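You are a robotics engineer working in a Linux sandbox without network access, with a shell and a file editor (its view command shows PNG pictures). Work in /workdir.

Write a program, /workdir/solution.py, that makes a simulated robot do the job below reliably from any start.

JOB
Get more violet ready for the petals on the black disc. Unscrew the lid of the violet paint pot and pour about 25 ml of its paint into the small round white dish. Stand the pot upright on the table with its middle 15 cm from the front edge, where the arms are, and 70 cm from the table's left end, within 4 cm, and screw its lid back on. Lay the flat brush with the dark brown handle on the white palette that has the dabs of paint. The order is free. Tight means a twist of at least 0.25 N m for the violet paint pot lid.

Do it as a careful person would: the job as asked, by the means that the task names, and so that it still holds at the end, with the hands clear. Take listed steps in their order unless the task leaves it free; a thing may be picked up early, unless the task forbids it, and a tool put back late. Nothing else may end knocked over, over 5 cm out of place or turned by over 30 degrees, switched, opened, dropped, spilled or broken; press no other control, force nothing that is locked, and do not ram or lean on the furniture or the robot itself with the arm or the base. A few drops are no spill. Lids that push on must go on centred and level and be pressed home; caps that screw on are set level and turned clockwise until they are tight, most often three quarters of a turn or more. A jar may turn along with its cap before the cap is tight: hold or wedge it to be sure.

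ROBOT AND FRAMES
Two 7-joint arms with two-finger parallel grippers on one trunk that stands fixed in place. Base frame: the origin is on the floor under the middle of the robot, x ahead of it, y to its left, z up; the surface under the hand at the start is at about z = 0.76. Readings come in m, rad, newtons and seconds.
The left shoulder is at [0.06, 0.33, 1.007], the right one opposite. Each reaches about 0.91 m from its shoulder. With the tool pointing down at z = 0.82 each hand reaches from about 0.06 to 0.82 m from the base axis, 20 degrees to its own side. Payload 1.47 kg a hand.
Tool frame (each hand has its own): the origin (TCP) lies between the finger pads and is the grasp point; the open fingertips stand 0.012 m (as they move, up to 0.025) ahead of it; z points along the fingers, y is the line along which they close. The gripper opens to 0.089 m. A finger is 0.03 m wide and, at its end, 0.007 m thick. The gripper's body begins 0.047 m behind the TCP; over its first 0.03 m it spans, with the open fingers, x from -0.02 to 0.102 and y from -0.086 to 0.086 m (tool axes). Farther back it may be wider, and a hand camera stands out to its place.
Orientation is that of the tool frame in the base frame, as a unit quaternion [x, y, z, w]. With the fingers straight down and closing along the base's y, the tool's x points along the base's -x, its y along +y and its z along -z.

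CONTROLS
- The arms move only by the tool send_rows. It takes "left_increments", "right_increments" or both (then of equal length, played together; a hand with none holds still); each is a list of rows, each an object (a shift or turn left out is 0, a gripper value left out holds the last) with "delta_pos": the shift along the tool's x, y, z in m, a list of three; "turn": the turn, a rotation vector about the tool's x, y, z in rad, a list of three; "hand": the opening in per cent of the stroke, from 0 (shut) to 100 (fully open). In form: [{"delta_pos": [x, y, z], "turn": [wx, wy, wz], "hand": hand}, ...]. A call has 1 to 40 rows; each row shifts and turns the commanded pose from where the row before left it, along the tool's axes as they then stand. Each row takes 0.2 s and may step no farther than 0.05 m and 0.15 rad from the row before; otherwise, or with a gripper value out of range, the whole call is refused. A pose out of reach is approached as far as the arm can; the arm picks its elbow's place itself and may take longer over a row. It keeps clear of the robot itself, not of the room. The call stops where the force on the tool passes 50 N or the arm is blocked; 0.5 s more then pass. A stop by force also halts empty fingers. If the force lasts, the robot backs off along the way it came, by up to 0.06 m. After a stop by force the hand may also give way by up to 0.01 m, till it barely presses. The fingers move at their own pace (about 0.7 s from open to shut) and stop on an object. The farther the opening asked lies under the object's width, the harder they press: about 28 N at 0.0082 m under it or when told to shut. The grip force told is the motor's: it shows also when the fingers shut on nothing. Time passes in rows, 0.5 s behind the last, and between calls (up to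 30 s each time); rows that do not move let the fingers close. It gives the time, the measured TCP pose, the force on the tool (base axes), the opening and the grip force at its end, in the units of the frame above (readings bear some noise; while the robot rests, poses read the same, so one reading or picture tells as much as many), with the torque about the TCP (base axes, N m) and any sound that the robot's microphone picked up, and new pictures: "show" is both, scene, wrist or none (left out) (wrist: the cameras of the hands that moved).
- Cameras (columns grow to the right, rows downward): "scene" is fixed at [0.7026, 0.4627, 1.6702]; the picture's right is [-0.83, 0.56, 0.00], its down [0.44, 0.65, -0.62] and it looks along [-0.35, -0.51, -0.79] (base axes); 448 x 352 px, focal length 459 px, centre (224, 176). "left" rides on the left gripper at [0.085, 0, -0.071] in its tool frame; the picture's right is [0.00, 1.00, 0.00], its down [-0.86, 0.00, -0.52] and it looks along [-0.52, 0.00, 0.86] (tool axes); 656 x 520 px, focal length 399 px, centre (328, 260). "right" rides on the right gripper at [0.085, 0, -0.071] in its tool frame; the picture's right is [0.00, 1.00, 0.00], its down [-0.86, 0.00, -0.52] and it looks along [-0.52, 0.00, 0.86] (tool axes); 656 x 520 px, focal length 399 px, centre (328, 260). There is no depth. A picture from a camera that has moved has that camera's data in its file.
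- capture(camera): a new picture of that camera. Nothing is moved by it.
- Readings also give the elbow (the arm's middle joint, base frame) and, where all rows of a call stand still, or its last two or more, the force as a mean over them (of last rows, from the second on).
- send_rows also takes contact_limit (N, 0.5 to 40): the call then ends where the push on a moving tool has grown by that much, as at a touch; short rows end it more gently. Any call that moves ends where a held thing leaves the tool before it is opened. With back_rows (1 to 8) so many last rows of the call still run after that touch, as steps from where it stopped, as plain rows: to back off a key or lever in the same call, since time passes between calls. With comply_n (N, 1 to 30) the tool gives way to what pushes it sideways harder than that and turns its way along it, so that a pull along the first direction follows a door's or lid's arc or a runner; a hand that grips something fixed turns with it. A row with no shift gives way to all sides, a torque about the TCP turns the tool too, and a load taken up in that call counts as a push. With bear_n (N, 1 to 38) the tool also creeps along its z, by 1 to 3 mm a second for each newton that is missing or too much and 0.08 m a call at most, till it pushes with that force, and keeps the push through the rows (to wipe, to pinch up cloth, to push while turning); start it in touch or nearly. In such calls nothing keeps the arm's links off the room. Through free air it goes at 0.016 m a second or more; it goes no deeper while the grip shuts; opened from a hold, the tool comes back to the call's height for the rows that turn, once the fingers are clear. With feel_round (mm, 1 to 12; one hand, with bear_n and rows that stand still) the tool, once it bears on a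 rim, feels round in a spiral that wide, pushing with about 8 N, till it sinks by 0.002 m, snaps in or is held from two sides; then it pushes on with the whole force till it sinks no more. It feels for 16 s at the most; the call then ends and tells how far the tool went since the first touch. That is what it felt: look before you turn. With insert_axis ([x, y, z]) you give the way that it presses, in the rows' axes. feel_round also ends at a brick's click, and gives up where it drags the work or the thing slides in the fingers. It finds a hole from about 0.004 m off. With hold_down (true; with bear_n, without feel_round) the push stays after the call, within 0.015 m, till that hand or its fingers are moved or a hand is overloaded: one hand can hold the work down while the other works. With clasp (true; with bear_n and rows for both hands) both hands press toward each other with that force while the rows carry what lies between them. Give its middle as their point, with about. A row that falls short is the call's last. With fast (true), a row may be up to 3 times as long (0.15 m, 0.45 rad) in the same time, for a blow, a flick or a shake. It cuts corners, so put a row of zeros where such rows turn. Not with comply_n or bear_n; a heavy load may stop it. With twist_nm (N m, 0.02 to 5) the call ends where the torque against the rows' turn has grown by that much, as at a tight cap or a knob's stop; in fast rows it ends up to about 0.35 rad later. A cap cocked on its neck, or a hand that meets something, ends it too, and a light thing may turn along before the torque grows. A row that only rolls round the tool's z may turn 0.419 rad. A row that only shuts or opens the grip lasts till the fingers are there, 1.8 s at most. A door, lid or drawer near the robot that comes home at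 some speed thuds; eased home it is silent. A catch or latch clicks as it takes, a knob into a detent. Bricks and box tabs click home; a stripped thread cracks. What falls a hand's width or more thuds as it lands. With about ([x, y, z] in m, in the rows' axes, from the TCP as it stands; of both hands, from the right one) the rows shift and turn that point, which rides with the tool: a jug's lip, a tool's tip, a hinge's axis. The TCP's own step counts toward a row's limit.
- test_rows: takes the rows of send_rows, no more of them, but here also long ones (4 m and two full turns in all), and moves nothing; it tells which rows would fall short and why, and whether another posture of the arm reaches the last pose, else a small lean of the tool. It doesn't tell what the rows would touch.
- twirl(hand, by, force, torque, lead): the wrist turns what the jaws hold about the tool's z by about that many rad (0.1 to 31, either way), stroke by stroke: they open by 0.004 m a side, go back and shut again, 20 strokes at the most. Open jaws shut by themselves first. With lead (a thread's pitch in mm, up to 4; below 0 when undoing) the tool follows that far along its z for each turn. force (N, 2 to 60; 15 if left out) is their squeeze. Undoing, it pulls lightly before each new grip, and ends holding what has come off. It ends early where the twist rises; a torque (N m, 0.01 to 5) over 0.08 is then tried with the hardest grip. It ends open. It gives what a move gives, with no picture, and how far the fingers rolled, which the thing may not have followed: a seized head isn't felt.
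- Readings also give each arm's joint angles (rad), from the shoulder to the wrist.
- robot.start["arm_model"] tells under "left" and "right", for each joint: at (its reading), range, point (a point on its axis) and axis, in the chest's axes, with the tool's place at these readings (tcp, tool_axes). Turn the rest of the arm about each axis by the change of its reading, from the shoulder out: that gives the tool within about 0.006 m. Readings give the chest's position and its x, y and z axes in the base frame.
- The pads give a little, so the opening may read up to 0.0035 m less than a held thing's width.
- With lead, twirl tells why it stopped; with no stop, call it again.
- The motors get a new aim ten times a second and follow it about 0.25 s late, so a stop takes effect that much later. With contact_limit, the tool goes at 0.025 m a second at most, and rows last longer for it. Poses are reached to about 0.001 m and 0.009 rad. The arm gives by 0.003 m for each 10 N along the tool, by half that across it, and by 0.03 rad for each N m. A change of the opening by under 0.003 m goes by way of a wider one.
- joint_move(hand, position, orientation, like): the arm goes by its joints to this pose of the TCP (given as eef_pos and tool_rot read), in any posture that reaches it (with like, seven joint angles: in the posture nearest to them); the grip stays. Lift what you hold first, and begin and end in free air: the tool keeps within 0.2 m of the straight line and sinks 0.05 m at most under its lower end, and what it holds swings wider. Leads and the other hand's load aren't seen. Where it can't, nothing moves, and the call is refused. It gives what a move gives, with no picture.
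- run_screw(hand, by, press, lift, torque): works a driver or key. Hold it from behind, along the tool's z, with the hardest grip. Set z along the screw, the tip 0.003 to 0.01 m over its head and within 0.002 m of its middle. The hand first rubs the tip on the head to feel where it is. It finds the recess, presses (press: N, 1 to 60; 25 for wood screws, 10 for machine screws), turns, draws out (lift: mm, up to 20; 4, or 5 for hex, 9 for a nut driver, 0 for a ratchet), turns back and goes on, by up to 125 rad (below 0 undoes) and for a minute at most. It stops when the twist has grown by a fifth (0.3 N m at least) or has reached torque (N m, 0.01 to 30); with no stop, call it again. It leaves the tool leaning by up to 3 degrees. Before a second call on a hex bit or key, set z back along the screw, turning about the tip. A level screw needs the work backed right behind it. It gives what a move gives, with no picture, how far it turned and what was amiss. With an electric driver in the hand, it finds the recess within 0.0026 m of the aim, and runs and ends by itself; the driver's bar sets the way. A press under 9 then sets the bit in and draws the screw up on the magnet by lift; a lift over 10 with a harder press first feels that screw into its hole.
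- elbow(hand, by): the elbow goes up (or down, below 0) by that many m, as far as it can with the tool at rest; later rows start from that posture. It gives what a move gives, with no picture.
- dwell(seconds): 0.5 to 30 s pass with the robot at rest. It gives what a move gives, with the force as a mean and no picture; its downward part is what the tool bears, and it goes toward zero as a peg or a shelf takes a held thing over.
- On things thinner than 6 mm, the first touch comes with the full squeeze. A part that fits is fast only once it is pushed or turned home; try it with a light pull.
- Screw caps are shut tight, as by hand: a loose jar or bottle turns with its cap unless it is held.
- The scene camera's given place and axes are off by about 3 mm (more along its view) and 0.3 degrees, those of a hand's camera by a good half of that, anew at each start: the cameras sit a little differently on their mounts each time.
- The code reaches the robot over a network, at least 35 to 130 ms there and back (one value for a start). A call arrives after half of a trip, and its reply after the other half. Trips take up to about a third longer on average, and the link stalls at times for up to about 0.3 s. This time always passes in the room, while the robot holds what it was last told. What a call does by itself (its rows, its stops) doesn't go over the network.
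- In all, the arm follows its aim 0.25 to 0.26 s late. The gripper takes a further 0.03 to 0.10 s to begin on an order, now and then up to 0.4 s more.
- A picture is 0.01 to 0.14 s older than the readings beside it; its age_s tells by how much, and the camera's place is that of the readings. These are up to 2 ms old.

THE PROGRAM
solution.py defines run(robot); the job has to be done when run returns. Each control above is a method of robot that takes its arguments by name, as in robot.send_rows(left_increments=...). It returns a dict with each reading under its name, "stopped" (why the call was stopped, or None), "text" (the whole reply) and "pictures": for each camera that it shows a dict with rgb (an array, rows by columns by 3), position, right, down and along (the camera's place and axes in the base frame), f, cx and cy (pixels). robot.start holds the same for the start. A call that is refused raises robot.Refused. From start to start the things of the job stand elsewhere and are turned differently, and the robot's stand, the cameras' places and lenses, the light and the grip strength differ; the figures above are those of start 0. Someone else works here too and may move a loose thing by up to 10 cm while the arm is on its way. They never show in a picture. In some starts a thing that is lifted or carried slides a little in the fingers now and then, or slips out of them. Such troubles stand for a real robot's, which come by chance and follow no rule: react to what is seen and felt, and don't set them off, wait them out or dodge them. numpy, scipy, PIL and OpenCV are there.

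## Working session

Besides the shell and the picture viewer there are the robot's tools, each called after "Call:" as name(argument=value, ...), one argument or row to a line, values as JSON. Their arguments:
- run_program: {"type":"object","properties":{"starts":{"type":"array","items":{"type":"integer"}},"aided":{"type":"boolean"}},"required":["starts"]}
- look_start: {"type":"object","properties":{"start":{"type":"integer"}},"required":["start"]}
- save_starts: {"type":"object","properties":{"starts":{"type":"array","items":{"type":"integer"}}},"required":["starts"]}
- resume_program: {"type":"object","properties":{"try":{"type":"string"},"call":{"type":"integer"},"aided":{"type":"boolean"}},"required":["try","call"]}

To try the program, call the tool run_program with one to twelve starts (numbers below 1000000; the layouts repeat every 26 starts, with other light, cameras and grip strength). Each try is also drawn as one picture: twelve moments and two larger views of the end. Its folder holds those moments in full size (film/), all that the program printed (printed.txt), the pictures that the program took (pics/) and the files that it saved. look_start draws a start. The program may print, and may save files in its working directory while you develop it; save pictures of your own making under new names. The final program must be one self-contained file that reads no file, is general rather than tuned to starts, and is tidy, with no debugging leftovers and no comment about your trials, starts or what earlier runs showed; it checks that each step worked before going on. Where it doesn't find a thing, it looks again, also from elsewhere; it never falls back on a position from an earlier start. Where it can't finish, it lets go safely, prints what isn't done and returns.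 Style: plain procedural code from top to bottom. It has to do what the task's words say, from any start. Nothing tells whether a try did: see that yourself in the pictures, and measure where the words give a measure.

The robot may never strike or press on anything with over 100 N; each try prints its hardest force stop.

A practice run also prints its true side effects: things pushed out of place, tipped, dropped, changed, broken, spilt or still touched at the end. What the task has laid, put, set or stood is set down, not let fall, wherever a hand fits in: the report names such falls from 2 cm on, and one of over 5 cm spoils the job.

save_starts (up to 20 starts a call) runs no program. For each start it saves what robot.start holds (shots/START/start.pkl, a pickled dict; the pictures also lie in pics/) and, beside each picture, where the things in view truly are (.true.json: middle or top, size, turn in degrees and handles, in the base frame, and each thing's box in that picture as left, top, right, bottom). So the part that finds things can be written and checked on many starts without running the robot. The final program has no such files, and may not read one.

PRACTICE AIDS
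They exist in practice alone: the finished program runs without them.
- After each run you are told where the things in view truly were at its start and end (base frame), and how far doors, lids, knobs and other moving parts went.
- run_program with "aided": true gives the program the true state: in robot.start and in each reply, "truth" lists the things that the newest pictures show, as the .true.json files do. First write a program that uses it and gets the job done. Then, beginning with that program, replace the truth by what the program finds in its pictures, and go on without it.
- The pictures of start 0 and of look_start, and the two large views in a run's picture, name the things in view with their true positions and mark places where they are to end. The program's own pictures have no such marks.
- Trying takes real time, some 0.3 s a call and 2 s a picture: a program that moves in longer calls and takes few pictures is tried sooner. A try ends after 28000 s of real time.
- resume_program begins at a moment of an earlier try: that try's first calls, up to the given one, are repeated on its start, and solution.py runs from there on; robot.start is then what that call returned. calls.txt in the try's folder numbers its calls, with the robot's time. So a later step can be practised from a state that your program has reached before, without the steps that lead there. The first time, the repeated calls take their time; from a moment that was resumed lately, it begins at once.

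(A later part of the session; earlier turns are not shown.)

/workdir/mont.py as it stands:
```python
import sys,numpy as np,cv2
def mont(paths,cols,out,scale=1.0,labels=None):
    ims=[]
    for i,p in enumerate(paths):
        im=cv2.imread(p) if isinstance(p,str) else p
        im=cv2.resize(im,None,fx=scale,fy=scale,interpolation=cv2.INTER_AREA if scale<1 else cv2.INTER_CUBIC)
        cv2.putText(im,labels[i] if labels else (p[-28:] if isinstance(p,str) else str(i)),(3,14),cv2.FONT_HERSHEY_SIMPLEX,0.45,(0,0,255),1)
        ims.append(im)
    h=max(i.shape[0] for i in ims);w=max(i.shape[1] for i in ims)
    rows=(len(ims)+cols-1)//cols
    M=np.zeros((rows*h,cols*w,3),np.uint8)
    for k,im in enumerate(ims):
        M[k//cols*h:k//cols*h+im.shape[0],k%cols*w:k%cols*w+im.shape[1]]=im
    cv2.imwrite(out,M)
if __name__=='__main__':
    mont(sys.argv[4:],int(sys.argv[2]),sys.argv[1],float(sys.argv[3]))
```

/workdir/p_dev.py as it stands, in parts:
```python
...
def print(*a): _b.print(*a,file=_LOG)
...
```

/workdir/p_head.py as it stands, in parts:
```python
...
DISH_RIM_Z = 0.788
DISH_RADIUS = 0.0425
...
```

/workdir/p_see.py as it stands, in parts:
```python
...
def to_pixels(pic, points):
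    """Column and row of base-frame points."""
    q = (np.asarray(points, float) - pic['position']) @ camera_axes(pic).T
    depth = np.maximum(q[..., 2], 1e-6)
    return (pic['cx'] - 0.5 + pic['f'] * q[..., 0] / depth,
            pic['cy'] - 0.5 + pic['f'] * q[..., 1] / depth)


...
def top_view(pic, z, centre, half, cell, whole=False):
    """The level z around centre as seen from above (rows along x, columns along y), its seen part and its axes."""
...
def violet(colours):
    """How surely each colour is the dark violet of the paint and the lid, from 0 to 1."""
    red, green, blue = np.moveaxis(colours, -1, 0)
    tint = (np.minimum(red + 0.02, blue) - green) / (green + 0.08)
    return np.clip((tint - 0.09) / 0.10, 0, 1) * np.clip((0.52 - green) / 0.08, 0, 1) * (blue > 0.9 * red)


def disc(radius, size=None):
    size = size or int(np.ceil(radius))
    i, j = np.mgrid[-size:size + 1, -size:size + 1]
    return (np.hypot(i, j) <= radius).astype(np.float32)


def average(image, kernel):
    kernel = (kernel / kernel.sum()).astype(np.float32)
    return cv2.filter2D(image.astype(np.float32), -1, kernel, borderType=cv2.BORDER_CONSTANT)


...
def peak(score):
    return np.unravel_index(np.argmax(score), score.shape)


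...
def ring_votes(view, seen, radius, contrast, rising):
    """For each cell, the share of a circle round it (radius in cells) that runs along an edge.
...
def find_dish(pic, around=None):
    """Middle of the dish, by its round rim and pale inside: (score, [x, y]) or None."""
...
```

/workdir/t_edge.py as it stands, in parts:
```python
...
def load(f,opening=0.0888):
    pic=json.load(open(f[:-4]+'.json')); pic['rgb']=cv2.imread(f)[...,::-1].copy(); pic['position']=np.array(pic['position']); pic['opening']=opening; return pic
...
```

```bash
cd /workdir && sed -n 680,1000p solution.py
```

```text
    """Look for a thing from above one spot after another, twice over."""
    for spot in SEARCH[hand] * 2:
        found = finder(overlook(robot, hand, spot))
        if found:
            return found
    if last_seen:
        return last_seen
    raise NotDone(f'the {name} is not to be seen')


def park(robot, hand):
    travel(robot, hand, *stance(PARK[hand]), rest=1)


def dwell(robot, seconds):
    note(robot.dwell(seconds=seconds))


# ---------------------------------------------------------------- the table


def table_edge(pic, name):
    return find_edge(pic, 0, -1, 0.45, 0.05, 0.25) if name == 'front edge' else find_edge(pic, 1, 1, 0.5, 0.42, 0.16)


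def agreed(sights):
    """The mean of the two sights of an edge that agree best, or None where no two do."""
    pairs = [(abs(a[0] - b[0]), a, b) for a, b in combinations(filter(None, sights), 2)]
    return tuple(np.mean(min(pairs)[1:], axis=0)) if pairs and min(pairs)[0] < 0.015 else None


def survey(robot):
    """The first sight of each thing (None where there was none), and all sights of the table's edges."""
    pics = []
    for views in FIRST_VIEWS:
        follow(robot, {hand: [stance(view)] for hand, view in views.items()}, opening=100, rest=1)
        pics += [look(robot, hand) for hand in views]
    known = {'sights': {name: [table_edge(pic, name) for pic in pics] for name in MORE_VIEWS}}
    finders = {'dish': find_dish, 'palette': find_palette, 'brush': find_brush,
               'pot': lambda pic: find_violet(pic, TOP_Z['pot'])}
    pics = [pic for pic in pics if pic['position'][1] < 0.4]
    for name, finder in finders.items():
        known[name] = max(filter(None, map(finder, pics)), key=lambda found: found[0], default=None)
    return known


def find_edges(robot, known):
    """Settle where the table's edges run, from more views where no two agree yet."""
    for name, sights in known['sights'].items():
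        for view in MORE_VIEWS[name]:
            if not agreed(sights):
                travel(robot, 'left', *stance(view), rest=1)
                sights.append(table_edge(look(robot, 'left'), name))
        if not agreed(sights):
            raise NotDone(f"the table's {name} is not to be made out")
        known[name] = agreed(sights)


def standing_place(known):
    """The place on the table that the job names for the pot, eased away from the dish where that is close."""
    (front, slope), y = known['front edge'], known['left end'][0] - FROM_LEFT
    spot = np.array([front + slope * (y - 0.05) + FROM_FRONT, y])
    if known['dish']:
        gap = spot - known['dish'][1]
        spot += gap / np.linalg.norm(gap) * np.clip(DISH_RADIUS + POT_RADIUS + 0.012 - np.linalg.norm(gap), 0, 0.028)
    return spot


# ---------------------------------------------------------------- the brush


def reaching(place, along):
    """Axes of the right hand closing across this direction, leaning out as far as the reach needs."""
    azimuth = np.degrees(np.arctan2(along[1], along[0]))
    azimuth = min((azimuth, azimuth + 180), key=lambda a: abs(wrist_angle('right', place, a) + 30))
    out = place[:2] - SHOULDER['right']
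    lean = np.arcsin(np.clip((np.linalg.norm(out) - 0.71) / 0.26, 0, 0.6))
    return turn(lean * np.array([out[1], -out[0], 0]) / np.linalg.norm(out)) @ tool(azimuth)


def holds_brush():
    return 0.004 < width('right') < 0.014


def draw_nearer(robot, place, axes):
    """With shut fingers, rake the brush in from where the hand leans too far across it to pinch it."""
    outward = np.sign(axes[2, 1]) * axes[:, 1] * [1, 1, 0]
    place = place + 0.022 * outward
    move(robot, 'right', place + 0.025 * UP, reaching(place[:2], axes[:, 0]), speed=0.1, opening=0, rest=3)
    touch(robot, 'right', place - 0.008 * UP, 2.5)
    shift(robot, 'right', 0.001 * UP, rest=1)
    touch(robot, 'right', pose('right')[0] - 0.04 * outward, 4)
    shift(robot, 'right', 0.01 * outward + 0.04 * UP, speed=0.1, rest=0)


def pick_brush(robot, known):
    """Close the right hand on the brush and lift it. Gives its head's direction in the tool frame, or None."""
    for _ in range(8):
        _, middle, head = known['brush']
        axes = reaching(middle, head)
        place = np.r_[middle, BRUSH_Z] - (TIP - 0.002) * axes[:, 2]
        travel(robot, 'right', place + 0.045 * UP, axes, clear=0.88, opening=28, rest=3)
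        known['brush'] = brush = find_brush(look(robot, 'right'), middle)
        if brush is None:
            return None
        off = brush[1] - middle
        if abs(off @ head) < 0.02 and abs(off @ [-head[1], head[0]]) < 0.008 and abs(head @ brush[2]) > 0.995:
            place[:2] += off
            if abs(axes[2, 1]) < 0.18:
                break
            draw_nearer(robot, place, axes)
    else:
        return None
    move(robot, 'right', place + 0.018 * UP, speed=0.1)
    for opening in (16, 0):
        lower(robot, 'right', place[2] - 0.008, 2)
        grip(robot, 'right', opening)
    if holds_brush():
        shift(robot, 'right', 0.07 * UP, speed=0.12)
    return axes.T @ np.r_[head, 0] if holds_brush() else None


def put_brush(robot, known, head):
    """Lay the held brush along the palette, beside the dabs, where the palette is last seen."""
    for _ in range(3):
        _, middle, along, aside = before = known['palette']
        azimuth = azimuth_of(reaching(middle, along))
        nearer = aside * np.sign(aside @ (SHOULDER['right'] - middle))
        pic = overlook(robot, 'right', middle + 0.16 * nearer, azimuth)
        if not holds_brush():
            return
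        known['palette'] = now = find_palette(pic, middle) or search(robot, 'right', find_palette, 'palette', before)
        if np.linalg.norm(now[1] - middle) < 0.02 and abs(now[2] @ along) > 0.98:
            break
    _, middle, along, aside = known['palette']
    axes = reaching(middle, along)
    pointing = axes @ head
    axes = Rotation.align_vectors([pointing * [1, 1, 0]], [pointing])[0].as_matrix() @ axes
    place = np.r_[middle + 0.016 * aside - 0.008 * pointing[:2], BRUSH_Z + 0.004] - (TIP - 0.002) * axes[:, 2]
    travel(robot, 'right', place + 0.025 * UP, axes, clear=0.88, speed=0.2)
    if holds_brush():
        lower(robot, 'right', place[2] - 0.008, 2.5)
        shift(robot, 'right', 0.0008 * UP, rest=1)


def lies_on(brush, palette):
    _, middle, along, aside = palette
    ends = np.array([brush[1] - 0.077 * brush[2], brush[1] + 0.097 * brush[2]]) - middle
    return (np.abs(ends @ along).max() < PALETTE_SIZE[0] / 2 - 0.005
            and np.abs(ends @ aside).max() < PALETTE_SIZE[1] / 2 - 0.02)


def view_palette(robot, known):
    """Look anew at the palette and for the brush."""
    known['brush'] = None
    if known['palette']:
        middle = known['palette'][1]
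        pic = overlook(robot, 'right', middle)
        known['palette'], known['brush'] = find_palette(pic, middle), find_brush(pic)


def lay_brush(robot, known):
    """See to it that the brush lies on the palette."""
    for _ in range(6):
        known['palette'] = known['palette'] or search(robot, 'right', find_palette, 'palette')
        known['brush'] = known['brush'] or search(robot, 'right', find_brush, 'brush')
        if lies_on(known['brush'], known['palette']):
            return
        head = pick_brush(robot, known)
        if head is not None:
            put_brush(robot, known, head)
        grip(robot, 'right', 28)
        shift(robot, 'right', max(0.86 - pose('right')[0][2], 0) * UP, speed=0.15, rest=0)
        grip(robot, 'right', 100)
        if head is not None:
            view_palette(robot, known)
    raise NotDone('the brush would not stay on the palette')


# ---------------------------------------------------------------- the pot and its lid on the table


def holds_lid():
    return 0.0403 < width('left') < 0.047


def holds_top():
    return 0.033 < width('left') < 0.054


def holds_body():
    return 0.044 < width('right') < 0.054


def held_lid(pic, expected):
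    """Middle of the lid's top in the left tool's frame, as seen between the fingers or else as expected."""
    place, axes = pose('left')
    top = find_lid_top(pic, place - OVER_LID * UP, 0.012, np.arange(-0.018, 0.015, 0.002))
    return expected if top is None else axes.T @ (top - place)


def quarter_turn(robot, hold, spot, height):
    """Tip over what the left hand holds at hold (tool frame) and set it down at spot, its middle at this height."""
    middle, axes = np.r_[spot, TABLE_Z + height], tool(90, LOW_PITCH + 90)
    shift(robot, 'left', 0.03 * UP, speed=0.1, rest=0)
    travel(robot, 'left', middle + 0.035 * UP - tool(90, LOW_PITCH) @ hold, tool(90, LOW_PITCH), speed=0.15, clear=0.87, rest=0)
    move(robot, 'left', middle + 0.025 * UP - axes @ hold, axes, spin=0.6)
    if holds_top():
        touch(robot, 'left', middle - 0.008 * UP - axes @ hold, 2)
        shift(robot, 'left', 0.0008 * UP, rest=1)
    return holds_top()


def leave(robot):
    """Open the leaning left hand and take it up and away from what it has set down."""
    grip(robot, 'left', 75)
    place, axes = pose('left')
    place = place - 0.04 * axes[:, 2] + 0.04 * UP
    follow(robot, {'left': [(place, axes), (place + 0.06 * UP, tool(azimuth_of(axes)))]}, speed=0.15, rest=0)


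def turn_lid_over(robot, known):
    """Bring the lid from its back onto its edge, and with a new grip from there onto its rim."""
    first, second = np.array([0.005, 0.0, 0.022]), np.array([-0.005, 0.0, 0.018])
    axes, spot = tool(90, LOW_PITCH), np.minimum(known['home'], TURNING_AREA)
    place = np.r_[known['lid'][1], TABLE_Z + LID_HEIGHT / 2] - axes @ first
    travel(robot, 'left', place + 0.025 * UP, axes, opening=66, rest=3)
    touch(robot, 'left', place - 0.01 * UP, 2.5)
    shift(robot, 'left', 0.003 * UP, rest=1)
    grip(robot, 'left', 0)
    if holds_lid() and quarter_turn(robot, first, spot, LID_RADIUS):
        known['lid'] = 1.0, spot
        grip(robot, 'left', 58)
        middle = np.r_[spot, TABLE_Z + LID_RADIUS]
        swing = [tool(90, LOW_PITCH + pitch) for pitch in range(90, -1, -15)]
        follow(robot, {'left': [(middle - axes @ second, axes) for axes in swing]}, speed=0.1, spin=0.6, rest=3)
        grip(robot, 'left', 0)
        if holds_lid():
            quarter_turn(robot, second, spot, LID_HEIGHT / 2)
    leave(robot)


def raise_pot(robot, known):
    """Look from straight above whether the pot lies on its side, and if so stand it up."""
    travel(robot, 'left', np.r_[known['pot'][1] - [0.06, 0], 0.97], tool(FACING, 106))
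    lying = find_lying_pot(look(robot, 'left'))
    if lying is None:
        return
    _, middle, to_lid = lying
    azimuth = np.degrees(np.arctan2(-to_lid[1], -to_lid[0]))
    wrist = wrist_angle('left', middle, azimuth)
    hold, axes = np.array([0.0, 0.0, 0.008]), tool(azimuth + np.clip(wrist, -155, 155) - wrist, LOW_PITCH)
    place, spot = np.r_[middle, TABLE_Z + POT_RADIUS] - axes @ hold, np.minimum(known.get('home', middle), TURNING_AREA)
    known['pot'] = 1.0, middle
    if not travel(robot, 'left', place + 0.05 * UP, axes, opening=100) and not touch(robot, 'left', place, 5):
        grip(robot, 'left', 0)
        if holds_top() and quarter_turn(robot, hold, spot, POT_HEIGHT / 2):
            known['pot'] = 1.0, spot
    leave(robot)


def sight(robot, known, name):
    """With the open left hand over the pot or the loose lid, set right way up, the middle of its top."""
    def finder(pic):
        return find_violet(pic, TOP_Z[name], known['dish']) or (find_lying_pot(pic) if name == 'pot' else None)

    for _ in range(10):
        known[name] = known[name] or search(robot, 'left', finder, name)
        top = np.r_[known[name][1], TOP_Z[name]]
        if np.linalg.norm(pose('right')[0][:2] - top[:2]) < 0.2:
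            move(robot, 'right', *stance(ASIDE), speed=0.18, spin=0.4, rest=0)
        travel(robot, 'left', top + 0.09 * UP, tool(FACING), clear=0.86, opening=100)
        pic = look(robot, 'left')
        known[name] = finder(pic)
        if known[name] is None:
            known[name] = finder(overlook(robot, 'left', top[:2]))
        elif np.linalg.norm(known[name][1] - top[:2]) < 0.025:
            seen = find_lid_top(pic, np.r_[known[name][1], top[2]], 0.012)
            if name == 'lid' and is_hollow(pic, known[name][1]):
                turn_lid_over(robot, known)
            elif seen is not None:
                known.setdefault('home', seen[:2])
                return seen
            elif name == 'pot':
                raise_pot(robot, known)
    raise NotDone(f'the {name} is not to be seen upright')


def take(robot, known, name):
    """Close the left hand on the lid, be it on the standing pot or loose on the table."""
    for _ in range(5):
        top = sight(robot, known, name)
        move(robot, 'left', top + 0.04 * UP, speed=0.15, opening=100 if name == 'pot' else 66, rest=3)
        top = find_lid_top(look(robot, 'left'), top, 0.008)
        if top is None:
            continue
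        met = touch(robot, 'left', top + (OVER_LID if name == 'pot' else 0.003) * UP, 3.5)
        if name == 'lid' and met and pose('left')[0][2] < top[2] + 0.017:
            met = shift(robot, 'left', 0.003 * UP, rest=1)
        if not met:
            grip(robot, 'left', 0)
            if holds_lid():
                return
            grip(robot, 'left', 66)
        shift(robot, 'left', 0.05 * UP, speed=0.1)
    raise NotDone(f'the {name} could not be gripped')


def put_down(robot, known, name, spot):
    """Set the pot or the lid that hangs in the left hand on the table at spot."""
    place = np.r_[spot, max(TOP_Z[name] + OVER_LID, TABLE_Z + TIP)]
    axes = pose('left')[1] if np.linalg.norm(pose('left')[0][:2] - spot) < 0.03 else tool(FACING)
    travel(robot, 'left', place + 0.025 * UP, tool(azimuth_of(axes)), speed=0.15, clear=place[2] + 0.07)
    if holds_top():
        touch(robot, 'left', place - 0.012 * UP, 3)
    known[name] = 1.0, pose('left')[0][:2]
    grip(robot, 'left', 75)
    shift(robot, 'left', 0.07 * UP, speed=0.12, rest=0)


def stand_pot(robot, known):
```

View /workdir/runs/044_start152/film.png

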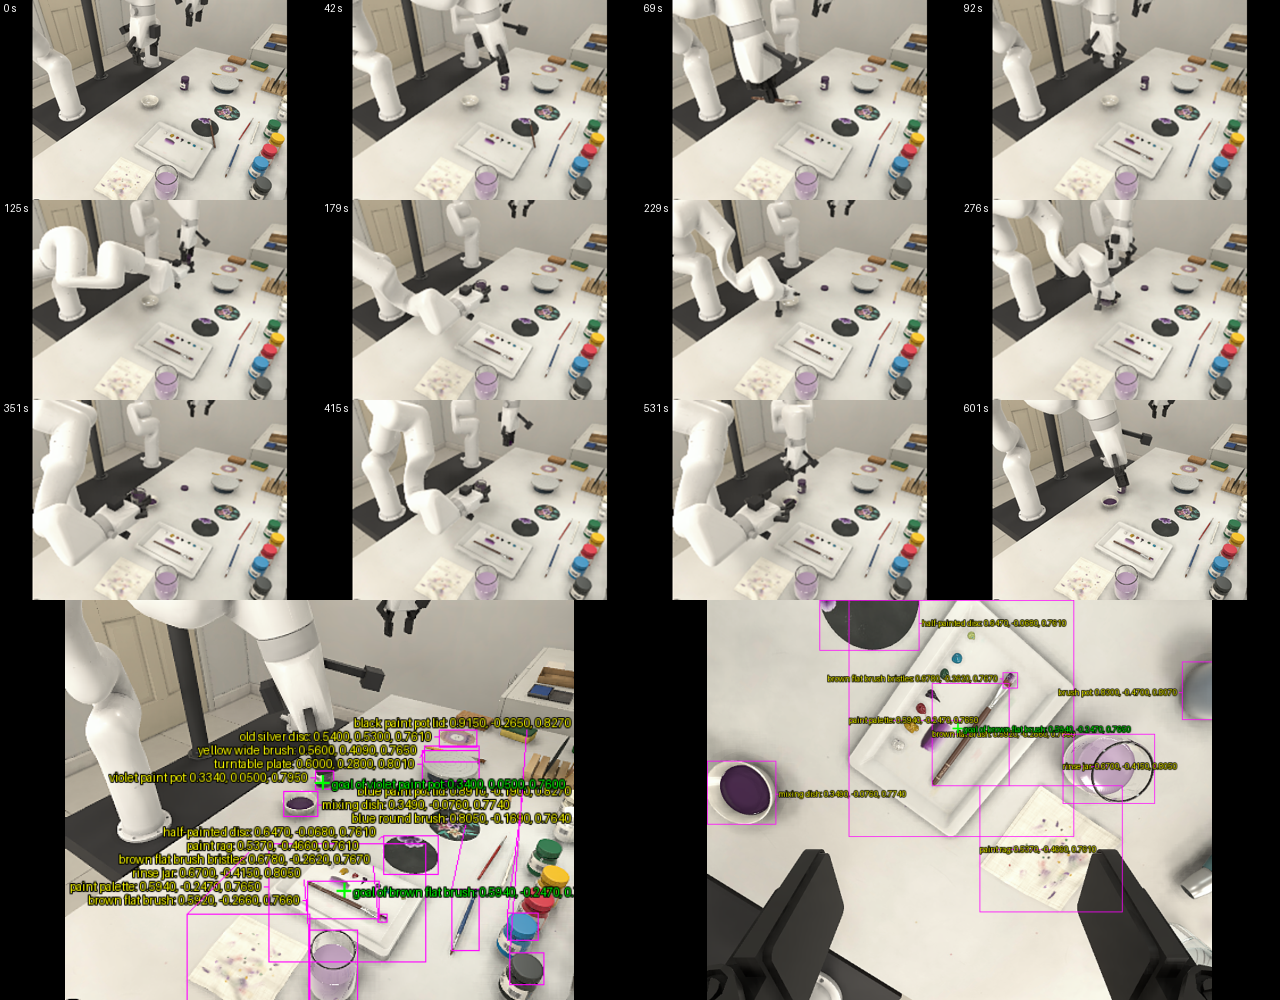

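View /workdir/v/a.png

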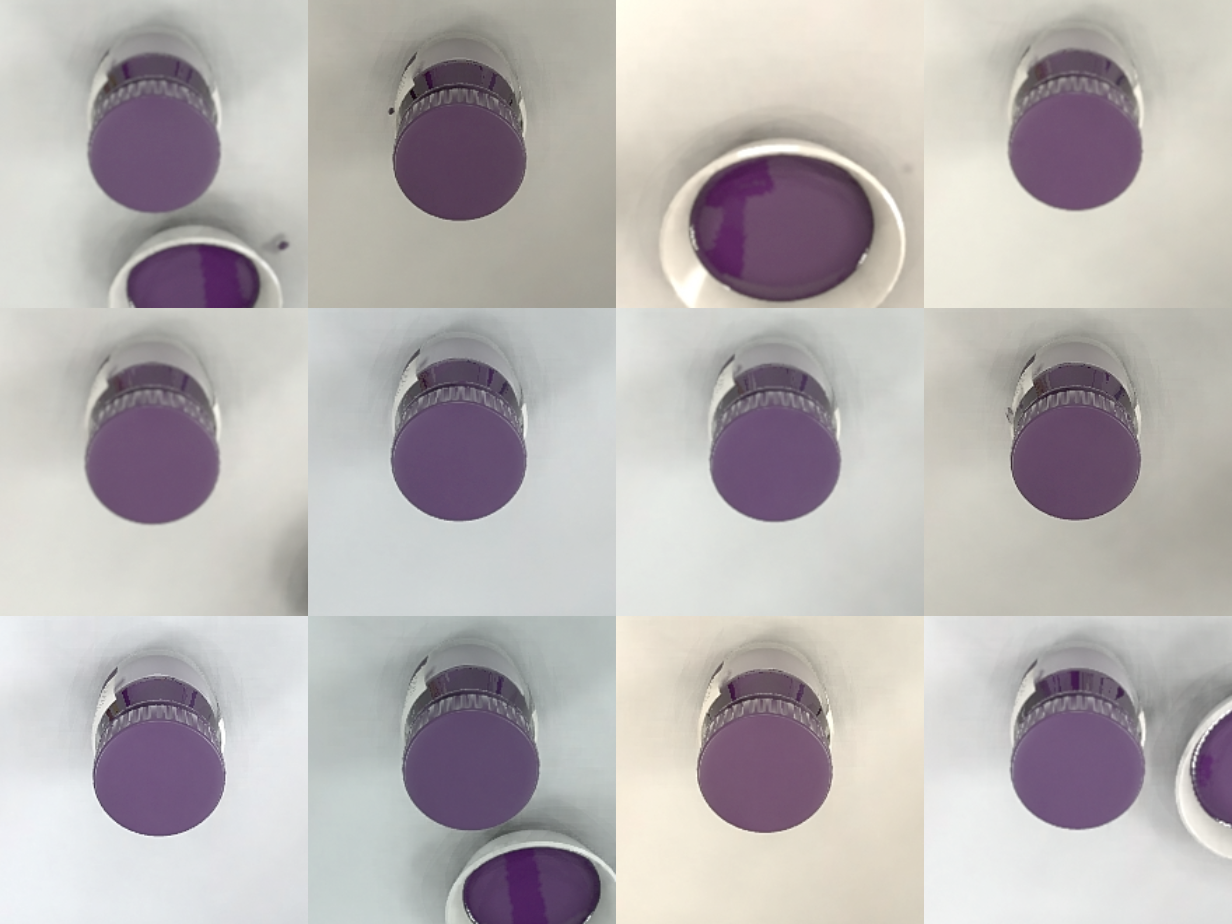

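```bash
cd /workdir && cat t_edge.py; cat t_check.py; sed -n 75,240p runs/044_start152/calls.txt | cut -c1-150
```

```text
import re,glob,json,sys,os
exec(open('p_head.py').read()+open('p_see.py').read()+open('p_move.py').read()+open('p_job.py').read())
import data
def load(f,opening=0.0888):
    pic=json.load(open(f[:-4]+'.json')); pic['rgb']=cv2.imread(f)[...,::-1].copy(); pic['position']=np.array(pic['position']); pic['opening']=opening; return pic
N=int(os.environ.get('N',4))
def one(d):
    s=int(d.split('start')[1]); T=data.truth(s)['craft table']; c=T.get('top') or T.get('middle')
    fs=[f for f in sorted(glob.glob(d+'/pics/*.png')) if '/000_' not in f and 'scene' not in f][:N]
    out=[]
    for fn,tr in ((front_edge,c[0]-0.4),(left_end,c[1]+0.8)):
        r=[fn(load(f)) for f in fs]
        out.append(' '.join('-' if v is None else '%.0f/%.0f'%((v[0]-tr)*1e3,v[1]*1e3) for v in r))
    return d.split('/')[-1].replace('start','')+' F '+out[0]+' | E '+out[1]
if __name__=='__main__':
    from multiprocessing import Pool
    ds=sorted(d for r in sys.argv[1:] for d in glob.glob(f'/workdir/runs/{r}_start*'))
    print('\n'.join(Pool(4).map(one,ds)))
from t_edge import *
from multiprocessing import Pool
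cv2.setNumThreads(1)
def one(d):
    fs=sorted(glob.glob(d+'/pics/*_left.png'))
    ml=[]
    for f in fs:
        pic=load(f)
        if abs(pic['right'][0])>0.95 and pic['along'][1]<-0.0 or (abs(pic['right'][0])>0.95 and pic['position'][2]<1.09):
            k=find_dish(pic,gaze(pic,0.788)[0])
            if k: ml.append(round(float(paint_in_dish(pic,k[1])[0]),1))
    last=load(fs[-1]); g=find_violet(last,TOP_Z['pot'])
    top=None if g is None else find_lid_top(last,np.r_[g[1],TOP_Z['pot']],0.012,np.arange(-0.006,0.007,0.002))
    return f"{d[-3:]} printed={open(d+'/printed.txt').read()!r} ml {ml} lid top {None if top is None else np.round(top,4)}", fs[-1]
if __name__=='__main__':
    R=Pool(4).map(one,sorted(glob.glob(f'runs/{sys.argv[1]}_start*')))
    print('\n'.join(r[0] for r in R))
    ims=[cv2.resize(cv2.imread(r[1])[120:340,218:438],None,fx=1.4,fy=1.4) for r in R]
    ims=[(255*(i/255.)**0.7).astype(np.uint8) for i in ims]
    cv2.imwrite('v/a.png',np.vstack([np.hstack(ims[i:i+4]) for i in range(0,len(ims),4)]))
75 210.5 s capture
76 213.4 s send_rows
77 213.4 s capture
78 218.5 s send_rows
79 218.6 s capture
80 223.8 s send_rows
81 229.2 s send_rows
82 235.2 s send_rows
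83 235.3 s capture
84 237.1 s send_rows
85 239.1 s send_rows
86 245.2 s dwell
87 246.6 s send_rows
88 248.6 s dwell
89 250.0 s send_rows
90 250.1 s capture
91 252.3 s send_rows
92 254.3 s send_rows
93 260.3 s dwell
94 261.7 s send_rows
95 263.8 s dwell
96 265.7 s send_rows
97 265.8 s capture
98 267.9 s send_rows
99 269.9 s send_rows
100 276.0 s dwell
101 277.3 s send_rows
102 279.4 s dwell
103 281.4 s send_rows
104 281.5 s capture
105 286.8 s send_rows
106 290.8 s send_rows
107 292.8 s send_rows
108 292.9 s capture
109 295.7 s send_rows
110 295.8 s capture
111 299.9 s send_rows
112 305.3 s send_rows
113 311.3 s send_rows
114 311.4 s capture
115 316.7 s send_rows
116 320.7 s send_rows
117 322.7 s send_rows
118 322.8 s capture
119 325.7 s send_rows
120 325.7 s capture
121 329.8 s send_rows
122 335.2 s send_rows
123 341.2 s send_rows
124 341.3 s capture
125 341.5 s capture
126 346.8 s send_rows
127 350.8 s send_rows
128 352.8 s send_rows
129 352.9 s capture
130 355.7 s send_rows
131 355.8 s capture
132 358.7 s send_rows
133 358.8 s capture
134 362.4 s send_rows
135 362.5 s capture
136 365.6 s send_rows
137 365.7 s capture
138 370.8 s send_rows
139 370.9 s capture
140 374.8 s send_rows
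141 375.1 s capture
142 378.0 s send_rows
143 378.1 s capture
144 381.0 s send_rows
145 381.1 s capture
146 384.8 s send_rows
147 384.9 s capture
148 387.7 s send_rows
149 387.8 s capture
150 392.9 s send_rows
151 393.0 s capture
152 398.0 s send_rows
153 400.4 s send_rows
154 403.7 s send_rows
155 403.8 s capture
156 405.7 s send_rows
157 405.8 s capture
158 408.7 s send_rows
159 409.7 s send_rows
160 411.2 s send_rows
161 414.8 s send_rows
162 419.0 s send_rows
163 419.1 s capture
164 430.7 s send_rows
165 434.5 s send_rows
166 437.7 s send_rows
167 442.1 s send_rows
168 442.1 s capture
169 453.4 s send_rows
170 471.4 s send_rows
171 475.1 s send_rows
172 477.3 s send_rows
173 503.9 s twirl
174 505.4 s send_rows
175 506.4 s send_rows
176 509.0 s send_rows
177 509.1 s capture
178 511.2 s send_rows
179 512.9 s send_rows
180 514.1 s send_rows
181 517.3 s send_rows
182 520.3 s send_rows
183 522.5 s send_rows
184 523.7 s send_rows
185 525.3 s send_rows
186 526.5 s send_rows
187 526.6 s capture
188 529.0 s send_rows
189 530.6 s send_rows
190 530.6 s capture
191 531.9 s send_rows
192 532.0 s capture
193 533.3 s send_rows
194 533.3 s capture
195 535.3 s send_rows
196 535.3 s capture
197 538.4 s send_rows
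198 539.8 s send_rows
199 541.0 s send_rows
200 542.8 s send_rows
201 544.2 s send_rows
202 544.3 s capture
203 546.1 s send_rows
204 546.2 s capture
205 549.0 s send_rows
206 550.4 s send_rows
207 551.7 s send_rows
208 553.4 s send_rows
209 554.8 s send_rows
210 554.9 s capture
211 556.9 s send_rows
212 556.9 s capture
213 560.0 s send_rows
214 561.4 s send_rows
215 562.6 s send_rows
216 564.4 s send_rows
217 565.8 s send_rows
218 565.9 s capture
219 567.8 s send_rows
220 567.9 s capture
221 570.8 s send_rows
222 572.1 s send_rows
223 573.5 s send_rows
224 575.3 s send_rows
225 576.7 s send_rows
226 576.8 s capture
227 578.7 s send_rows
228 578.8 s capture
229 581.7 s send_rows
230 583.0 s send_rows
231 584.4 s send_rows
232 586.2 s send_rows
233 587.0 s send_rows
234 591.2 s send_rows
235 595.2 s send_rows
236 600.8 s send_rows
237 600.9 s capture
```

```bash
cd /workdir && P=runs/044_start152/pics; python3 mont.py v/a.png 4 0.5 $P/104_left.png $P/112_left.png $P/120_left.png $P/128_left.png $P/133_left.png $P/135_left.png $P/140_left.png $P/144_left.png $P/146_left.png $P/151_left.png $P/152_left.png $P/157_left.png $P/159_left.png $P/161_left.png $P/163_left.png $P/165_left.png
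```

```text
(no output)
```

View /workdir/v/a.png

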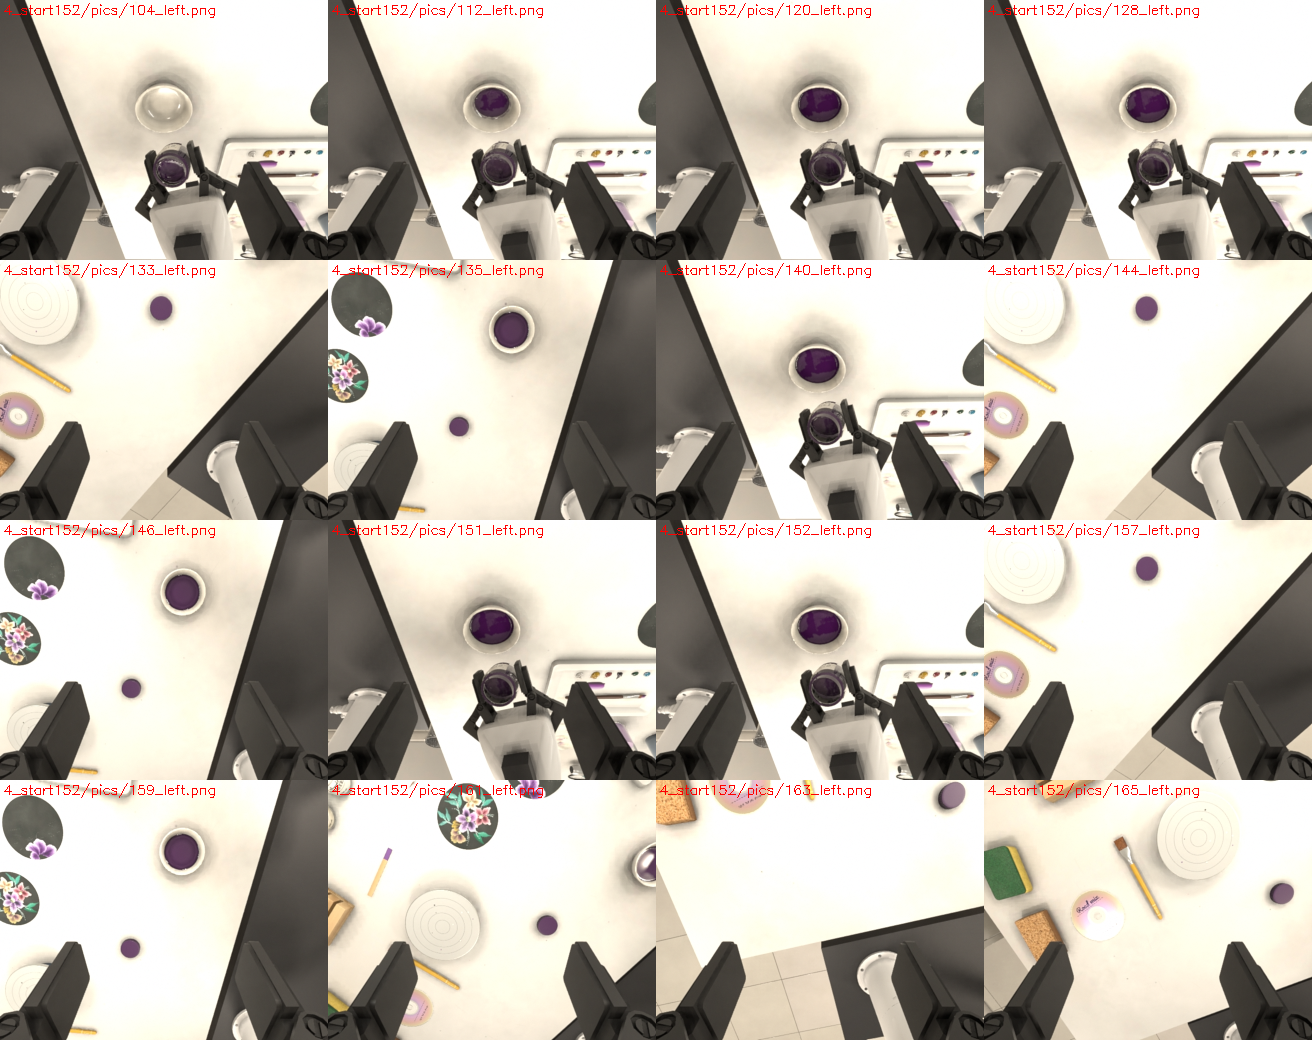

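```bash
cd /workdir && cat > t_d152.py <<'E'
from t_edge import *
P='runs/044_start152/pics/'
dish=np.array([0.349,-0.076])
for f in sorted(glob.glob(P+'*_left.png')):
    pic=load(f)
    c,r=to_pixels(pic,[*dish,DISH_RIM_Z])
    if not(20<c<636 and 20<r<400): continue
    rgb=pic['rgb'].astype(np.float32); sample=rgb[::4,::4].reshape(-1,3); light=sample.sum(1); low,high=np.percentile(light,[50,90]); white=np.median(sample[(light>=low)&(light<=high)],axis=0)
    cell=0.0015
    view,seen,xs,ys=top_view(pic,DISH_RIM_Z,dish,(0.07,0.07),cell)
    radius=DISH_RADIUS/cell
    pale=(view.min(2)>0.45)&(view.max(2)-view.min(2)<0.13)
    v=ring_votes(view,seen,radius,0.02,0.4); a=average(pale|(violet(view)>0.3),disc(radius))
    i,j=peak(v)
    print(f[-12:],white,'clip %.2f'%(sample.max(1)>=254).mean(),'vote %.2f inside %.2f'%(v[i,j],a[i,j]),np.round([xs[i],ys[j]],3), find_dish(pic) is not None)
E
python3 t_d152.py; cat t_see.py | head -60; sed -n 1,80p t_fuzz.py
```

```text
008_left.png [255. 255. 255.] clip 0.61 vote 0.67 inside 0.38 [ 0.348 -0.072] False
083_left.png [255. 255. 253.] clip 0.44 vote 0.78 inside 0.37 [ 0.348 -0.075] False
090_left.png [255. 255. 254.] clip 0.58 vote 0.96 inside 0.61 [ 0.35  -0.075] False
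099_left.png [252. 240. 219.] clip 0.28 vote 1.00 inside 1.00 [ 0.35  -0.077] True
104_left.png [254. 253. 234.] clip 0.38 vote 0.74 inside 1.00 [ 0.348 -0.075] True
112_left.png [255. 255. 248.] clip 0.42 vote 0.69 inside 0.86 [ 0.348 -0.072] True
120_left.png [254. 253. 234.] clip 0.38 vote 0.69 inside 0.95 [ 0.348 -0.072] True
128_left.png [255. 255. 254.] clip 0.46 vote 0.69 inside 0.73 [ 0.348 -0.072] False
135_left.png [255. 251. 230.] clip 0.42 vote 0.95 inside 0.97 [ 0.351 -0.075] True
140_left.png [255. 255. 253.] clip 0.44 vote 0.69 inside 0.76 [ 0.348 -0.072] False
146_left.png [255. 254. 237.] clip 0.47 vote 0.99 inside 0.96 [ 0.351 -0.075] True
151_left.png [254. 253. 234.] clip 0.37 vote 0.71 inside 0.94 [ 0.348 -0.074] True
152_left.png [255. 255. 253.] clip 0.44 vote 0.71 inside 0.76 [ 0.348 -0.074] False
159_left.png [255. 255. 254.] clip 0.55 vote 0.98 inside 0.82 [ 0.351 -0.075] False
168_left.png [255. 255. 254.] clip 0.52 vote 0.91 inside 0.78 [ 0.351 -0.077] False
172_left.png [255. 255. 253.] clip 0.54 vote 0.99 inside 0.83 [ 0.351 -0.075] False
181_left.png [255. 255. 250.] clip 0.49 vote 0.90 inside 0.83 [ 0.351 -0.075] False
194_left.png [255. 255. 249.] clip 0.45 vote 0.36 inside 0.01 [ 0.321 -0.069] False
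200_left.png [255. 255. 249.] clip 0.46 vote 0.31 inside 0.01 [ 0.318 -0.068] False
221_left.png [254. 253. 234.] clip 0.34 vote 0.78 inside 0.96 [ 0.35  -0.072] True
225_left.png [254. 246. 225.] clip 0.35 vote 0.96 inside 0.97 [ 0.35  -0.075] True
227_left.png [255. 255. 244.] clip 0.47 vote 0.98 inside 0.97 [ 0.35  -0.075] True
229_left.png [255. 254. 236.] clip 0.44 vote 0.96 inside 0.97 [ 0.35  -0.075] True
231_left.png [255. 255. 253.] clip 0.50 vote 0.97 inside 0.80 [ 0.351 -0.074] False
237_left.png [255. 255. 255.] clip 0.56 vote 0.96 inside 0.84 [ 0.35  -0.075] False
239_left.png [255.  254.5 247. ] clip 0.46 vote 0.95 inside 0.95 [ 0.351 -0.074] True
245_left.png [255. 254. 234.] clip 0.43 vote 0.97 inside 0.97 [ 0.35  -0.075] True
247_left.png [254. 248. 227.] clip 0.33 vote 0.97 inside 0.98 [ 0.351 -0.074] True
254_left.png [255. 254. 233.] clip 0.41 vote 0.97 inside 0.97 [ 0.351 -0.075] True
256_left.png [255. 254. 239.] clip 0.40 vote 0.97 inside 0.97 [ 0.351 -0.075] True
262_left.png [255. 254. 237.] clip 0.45 vote 0.97 inside 0.97 [ 0.35  -0.075] True
264_left.png [235. 224. 205.] clip 0.19 vote 0.97 inside 0.97 [ 0.351 -0.075] True
import sys,time
from data import *
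exec(open('p_head.py').read()+open('p_see.py').read())
np.set_printoptions(precision=1,suppress=True)
def L(s,k):
    c=load(f'runs/006_start{s}/pics/{k}.png'); c['opening']=0.088; return c
def fmt(r,t,ang=None):
    if r is None: return '   -   '
    s='%.2f %s'%(r[0],(r[1]-np.array(t[:2]))*1e3)
    if ang is not None: s+=' a%.1f'%((np.degrees(r[2])-ang+90)%180-90)
    if len(r)>3: s+=' l%.3f'%r[3]
    return s
what=sys.argv[1]
for s in S6:
    T=truth(s); t0=time.process_time()
    P=[L(s,k) for k in ('001_left','002_left','001_right','002_right')]
    top=T['craft table']['top']
    if what=='edge':
        a=[find_edge(P[1],0,-1,0.45,0.2,0.25),find_edge(P[2],0,-1,0.45,-0.15,0.25),find_edge(P[0],1,1,0.5,0.42,0.16)]
        out=[None if r is None else '%.1f %.1f'%((r[0]-t)*1e3,np.degrees(r[1])) for r,t in zip(a,[top[0]-.4,top[0]-.4,top[1]+.8])]
    if what=='dish': out=[fmt(find_dish(p),T['mixing dish']['centre']) for p in P]
    if what=='pot': out=[fmt(find_pot(p),T['violet paint pot']['centre']) for p in P]
    if what=='pal': out=[fmt(find_palette(p),T['paint palette']['centre'],T['paint palette']['yaw']+90) for p in P]
    if what=='brush': out=[fmt(find_brush(p),T['brown flat brush']['centre'],T['brown flat brush']['yaw']) for p in P]
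    print(s,' | '.join(map(str,out)),'%.1fs'%(time.process_time()-t0))
import glob,json,traceback,warnings,random
exec(open('v/sol_fuzz.py').read())
cv2.setNumThreads(1)
def one(f):
    pic=json.load(open(f[:-4]+'.json')); pic['rgb']=cv2.imread(f)[...,::-1].copy(); pic['position']=np.array(pic['position']); pic['opening']=random.choice([0.0888,0.025,0.008,0.043])
    out=[]; g=gaze(pic,0.79)[0]
    tests=dict(dish=lambda:find_dish(pic),dish2=lambda:find_dish(pic,g+0.1),pal=lambda:find_palette(pic),brush=lambda:find_brush(pic),brush2=lambda:find_brush(pic,g+[0.1,-0.1]),vi=lambda:find_violet(pic,0.8335),ly=lambda:find_lying_pot(pic),
      e1=lambda:table_edge(pic,'front edge'),e2=lambda:table_edge(pic,'left end'),top=lambda:find_lid_top(pic,np.r_[g,0.8335],0.012),col=lambda:find_collar(pic,np.r_[g,min(0.94,pic['position'][2]-0.1)]),ml=lambda:paint_in_dish(pic,g),h=lambda:is_hollow(pic,g))
    for k,t in tests.items():
        with warnings.catch_warnings(record=True) as w:
            warnings.simplefilter('always')
            try: t()
            except Exception as ex: out.append((f,k,traceback.format_exc().split('\n')[-4:]))
            if w: out.append((f,k,'W',str(w[0].message)[:60]))
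    return out
if __name__=='__main__':
    from multiprocessing import Pool
    fs=[f for f in glob.glob('runs/0[12]*/pics/*.png') if 'scene' not in f]; random.seed(1); random.shuffle(fs); print(len(fs),flush=True)
    for i,o in enumerate(Pool(3).imap_unordered(one,fs[:700])):
        for x in o: print(x,flush=True)
    print('done')
```

```bash
cd /workdir && nproc && cat > t_clip.py <<'E'
import glob,cv2,numpy as np,collections
from multiprocessing import Pool
def one(f):
    s=cv2.imread(f)[::4,::4,::-1].reshape(-1,3).astype(np.float32); l=s.sum(1); lo,hi=np.percentile(l,[50,90])
    return np.median(s[(l>=lo)&(l<=hi)],axis=0)
fs=[f for f in glob.glob('runs/0[234]*/pics/*.png') if 'scene' not in f and '/000_' not in f]
print(len(fs))
W=Pool(4).map(one,fs,chunksize=20)
D=collections.defaultdict(list)
for f,w in zip(fs,W): D[(f.split('/')[1].split('start')[-1],f.split('_')[-1][:-4])].append(w)
rows=[]
for k,v in D.items():
    v=np.array(v); rows.append(((v.max(1)>248).mean(),k,np.median(v,0),v.max(0),len(v)))
rows.sort(key=lambda r:(-r[0],-r[2].max()))
print(len(rows))
for r in rows[:25]: print('%.2f'%r[0],*r[1:])
print('darkest')
for r in sorted(rows,key=lambda r:r[2].max())[:5]: print(*r[1:])
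t=np.array([r[2]/r[2][1] for r in rows]); print(np.percentile(t,[0,5,50,95,100],axis=0).round(3))
E
time python3 t_clip.py
```

```text
2
2152
157
1.00 ('87', 'right') [254. 255. 255.] [255. 255. 255.] 6
1.00 ('136', 'right') [255. 255. 255.] [255. 255. 255.] 6
0.95 ('152', 'left') [255.  255.  247.5] [255. 255. 255.] 56
0.83 ('116', 'right') [250.  245.  240.5] [255. 255. 254.] 6
0.50 ('145', 'right') [246.5 245.  241. ] [254. 254. 254.] 6
0.41 ('142', 'left') [236. 241. 232.] [255. 255. 255.] 17
0.33 ('115', 'right') [228.  245.  246.5] [238. 254. 254.] 6
0.33 ('159', 'right') [246.  243.  229.5] [255. 254. 241.] 6
0.33 ('160', 'right') [236.  241.  244.5] [255. 255. 255.] 6
0.33 ('135', 'right') [230.5 239.5 239.5] [254. 255. 255.] 6
0.33 ('114', 'right') [228.5 232.5 238. ] [240. 244. 250.] 6
0.18 ('162', 'left') [227. 216. 195.] [254. 243. 219.] 17
0.17 ('128', 'right') [237. 223. 206.] [255. 244. 226.] 6
0.17 ('143', 'right') [225.5 234.5 234. ] [247. 254. 254.] 6
0.17 ('156', 'right') [230.5 227.  221.5] [250. 247. 241.] 6
0.17 ('105', 'right') [229.  225.5 215.5] [252. 249. 240.] 12
0.12 ('144', 'left') [201. 219. 229.] [217. 237. 250.] 17
0.12 ('110', 'left') [224. 228. 224.] [248. 253. 250.] 17
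0.06 ('131', 'left') [209. 221. 228.] [230. 242. 251.] 17
0.06 ('115', 'left') [212. 225. 223.] [236. 251. 250.] 17
0.06 ('111', 'left') [215. 223. 221.] [241. 250. 248.] 17
0.06 ('150', 'left') [216. 218. 210.] [247. 250. 241.] 17
0.00 ('154', 'right') [238.  240.5 228. ] [239. 242. 231.] 6
0.00 ('109', 'right') [225.5 237.5 239. ] [230. 242. 245.] 6
0.00 ('125', 'right') [237.  232.  224.5] [247. 244. 237.] 6
darkest
('140', 'left') [155. 144. 133.] [175. 163. 150.] 17
('108', 'left') [170. 166. 160.] [188. 183. 177.] 17
('151', 'left') [174. 170. 156.] [181. 178. 163.] 17
('161', 'right') [170.  175.5 172. ] [186. 192. 186.] 6
('161', 'left') [168. 178. 176.] [187. 199. 196.] 17
[[0.912 1.    0.903]
 [0.946 1.    0.925]
 [0.995 1.    0.976]
 [1.047 1.    1.02 ]
 [1.076 1.    1.046]]
real	0m12.212s
user	0m21.889s
sys	0m2.047s
```

```bash
cd /workdir && python3 - <<'E'
import glob,json,numpy as np
for f in sorted(glob.glob('runs/044_start150/pics/*.json')):
    p=json.load(open(f)); print(f[-15:],np.round(p['position'],3),np.round(p['along'],2))
E
grep -n "def balanced" -A 12 p_see.py; cat ed.py mk.sh
```

```text
s/000_left.json [0.302 0.255 1.183] [ 0.52  0.   -0.86]
/000_right.json [ 0.3   -0.072  1.138] [ 0.52  0.   -0.86]
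/000_scene.json [0.472 0.733 1.507] [-0.15 -0.76 -0.64]
s/002_left.json [0.318 0.55  1.235] [ 0.06  0.35 -0.93]
/003_right.json [ 0.281 -0.15   1.243] [ 0.23  0.01 -0.97]
s/006_left.json [0.396 0.632 1.184] [ 0.13  0.34 -0.93]
s/008_left.json [0.283 0.199 1.243] [ 0.22  0.01 -0.97]
/009_right.json [ 0.509 -0.16   1.185] [ 0.36 -0.01 -0.93]
/012_right.json [0.649 0.032 0.904] [ 0.27 -0.44 -0.86]
/024_right.json [ 0.605 -0.357  1.182] [-0.26 -0.   -0.97]
/035_right.json [ 0.612 -0.189  1.182] [-0.19 -0.18 -0.97]
s/041_left.json [0.504 0.2   0.994] [-0.51  0.   -0.86]
s/043_left.json [0.507 0.199 0.944] [-0.51  0.   -0.86]
s/047_left.json [0.507 0.199 0.909] [-0.51  0.   -0.86]
s/049_left.json [0.508 0.2   1.036] [-0.52  0.   -0.86]
s/057_left.json [0.508 0.201 1.038] [-0.51 -0.01 -0.86]
s/073_left.json [0.239 0.256 1.032] [-0.   -0.65 -0.76]
s/081_left.json [0.239 0.256 1.032] [-0.   -0.65 -0.76]
s/089_left.json [0.239 0.256 1.032] [-0.   -0.65 -0.76]
s/097_left.json [0.239 0.256 1.032] [-0.   -0.65 -0.76]
s/104_left.json [0.508 0.199 0.933] [-0.52  0.   -0.85]
s/106_left.json [0.511 0.195 0.884] [-0.52  0.   -0.85]
s/113_left.json [0.508 0.203 1.112] [-0.52 -0.   -0.86]
s/123_left.json [0.508 0.204 1.048] [-0.52  0.   -0.86]
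s/134_left.json [0.426 0.1   0.994] [-0.51 -0.   -0.86]
/139_right.json [ 0.604 -0.188  1.181] [-0.19 -0.18 -0.96]
43:def balanced(pic):
44-    """The picture in units of the table top's colour."""
45-    if 'balanced' not in pic:
46-        rgb = pic['rgb'].astype(np.float32)
47-        sample = rgb[::4, ::4].reshape(-1, 3)
48-        light = sample.sum(1)
49-        low, high = np.percentile(light, [50, 90])
50-        white = np.median(sample[(light >= low) & (light <= high)], axis=0)
51-        pic['balanced'] = rgb / np.maximum(white, 1.0).astype(np.float32)
52-    return pic['balanced']
53-
54-
55-def top_view(pic, z, centre, half, cell, whole=False):
def edit(fn):
    class E:
        def __enter__(s): s.t=open(fn).read(); return s
        def __exit__(s,*a):
            if a[0] is None: open(fn,'w').write(s.t)
        def rep(s,a,b):
            assert s.t.count(a)==1,(s.t.count(a),a)
            s.t=s.t.replace(a,b)
        def sub(s,a,b,new):
            i=s.t.index(a); k=s.t.index(b,i) if b else len(s.t)
            s.t=s.t[:i]+new+s.t[k:]
    return E()
cd /workdir; cat p_head.py p_see.py p_move.py p_job.py "$@" > solution.py; python3 -m pyflakes solution.py 2>/dev/null; python3 -c "import ast;ast.parse(open('solution.py').read())"
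```

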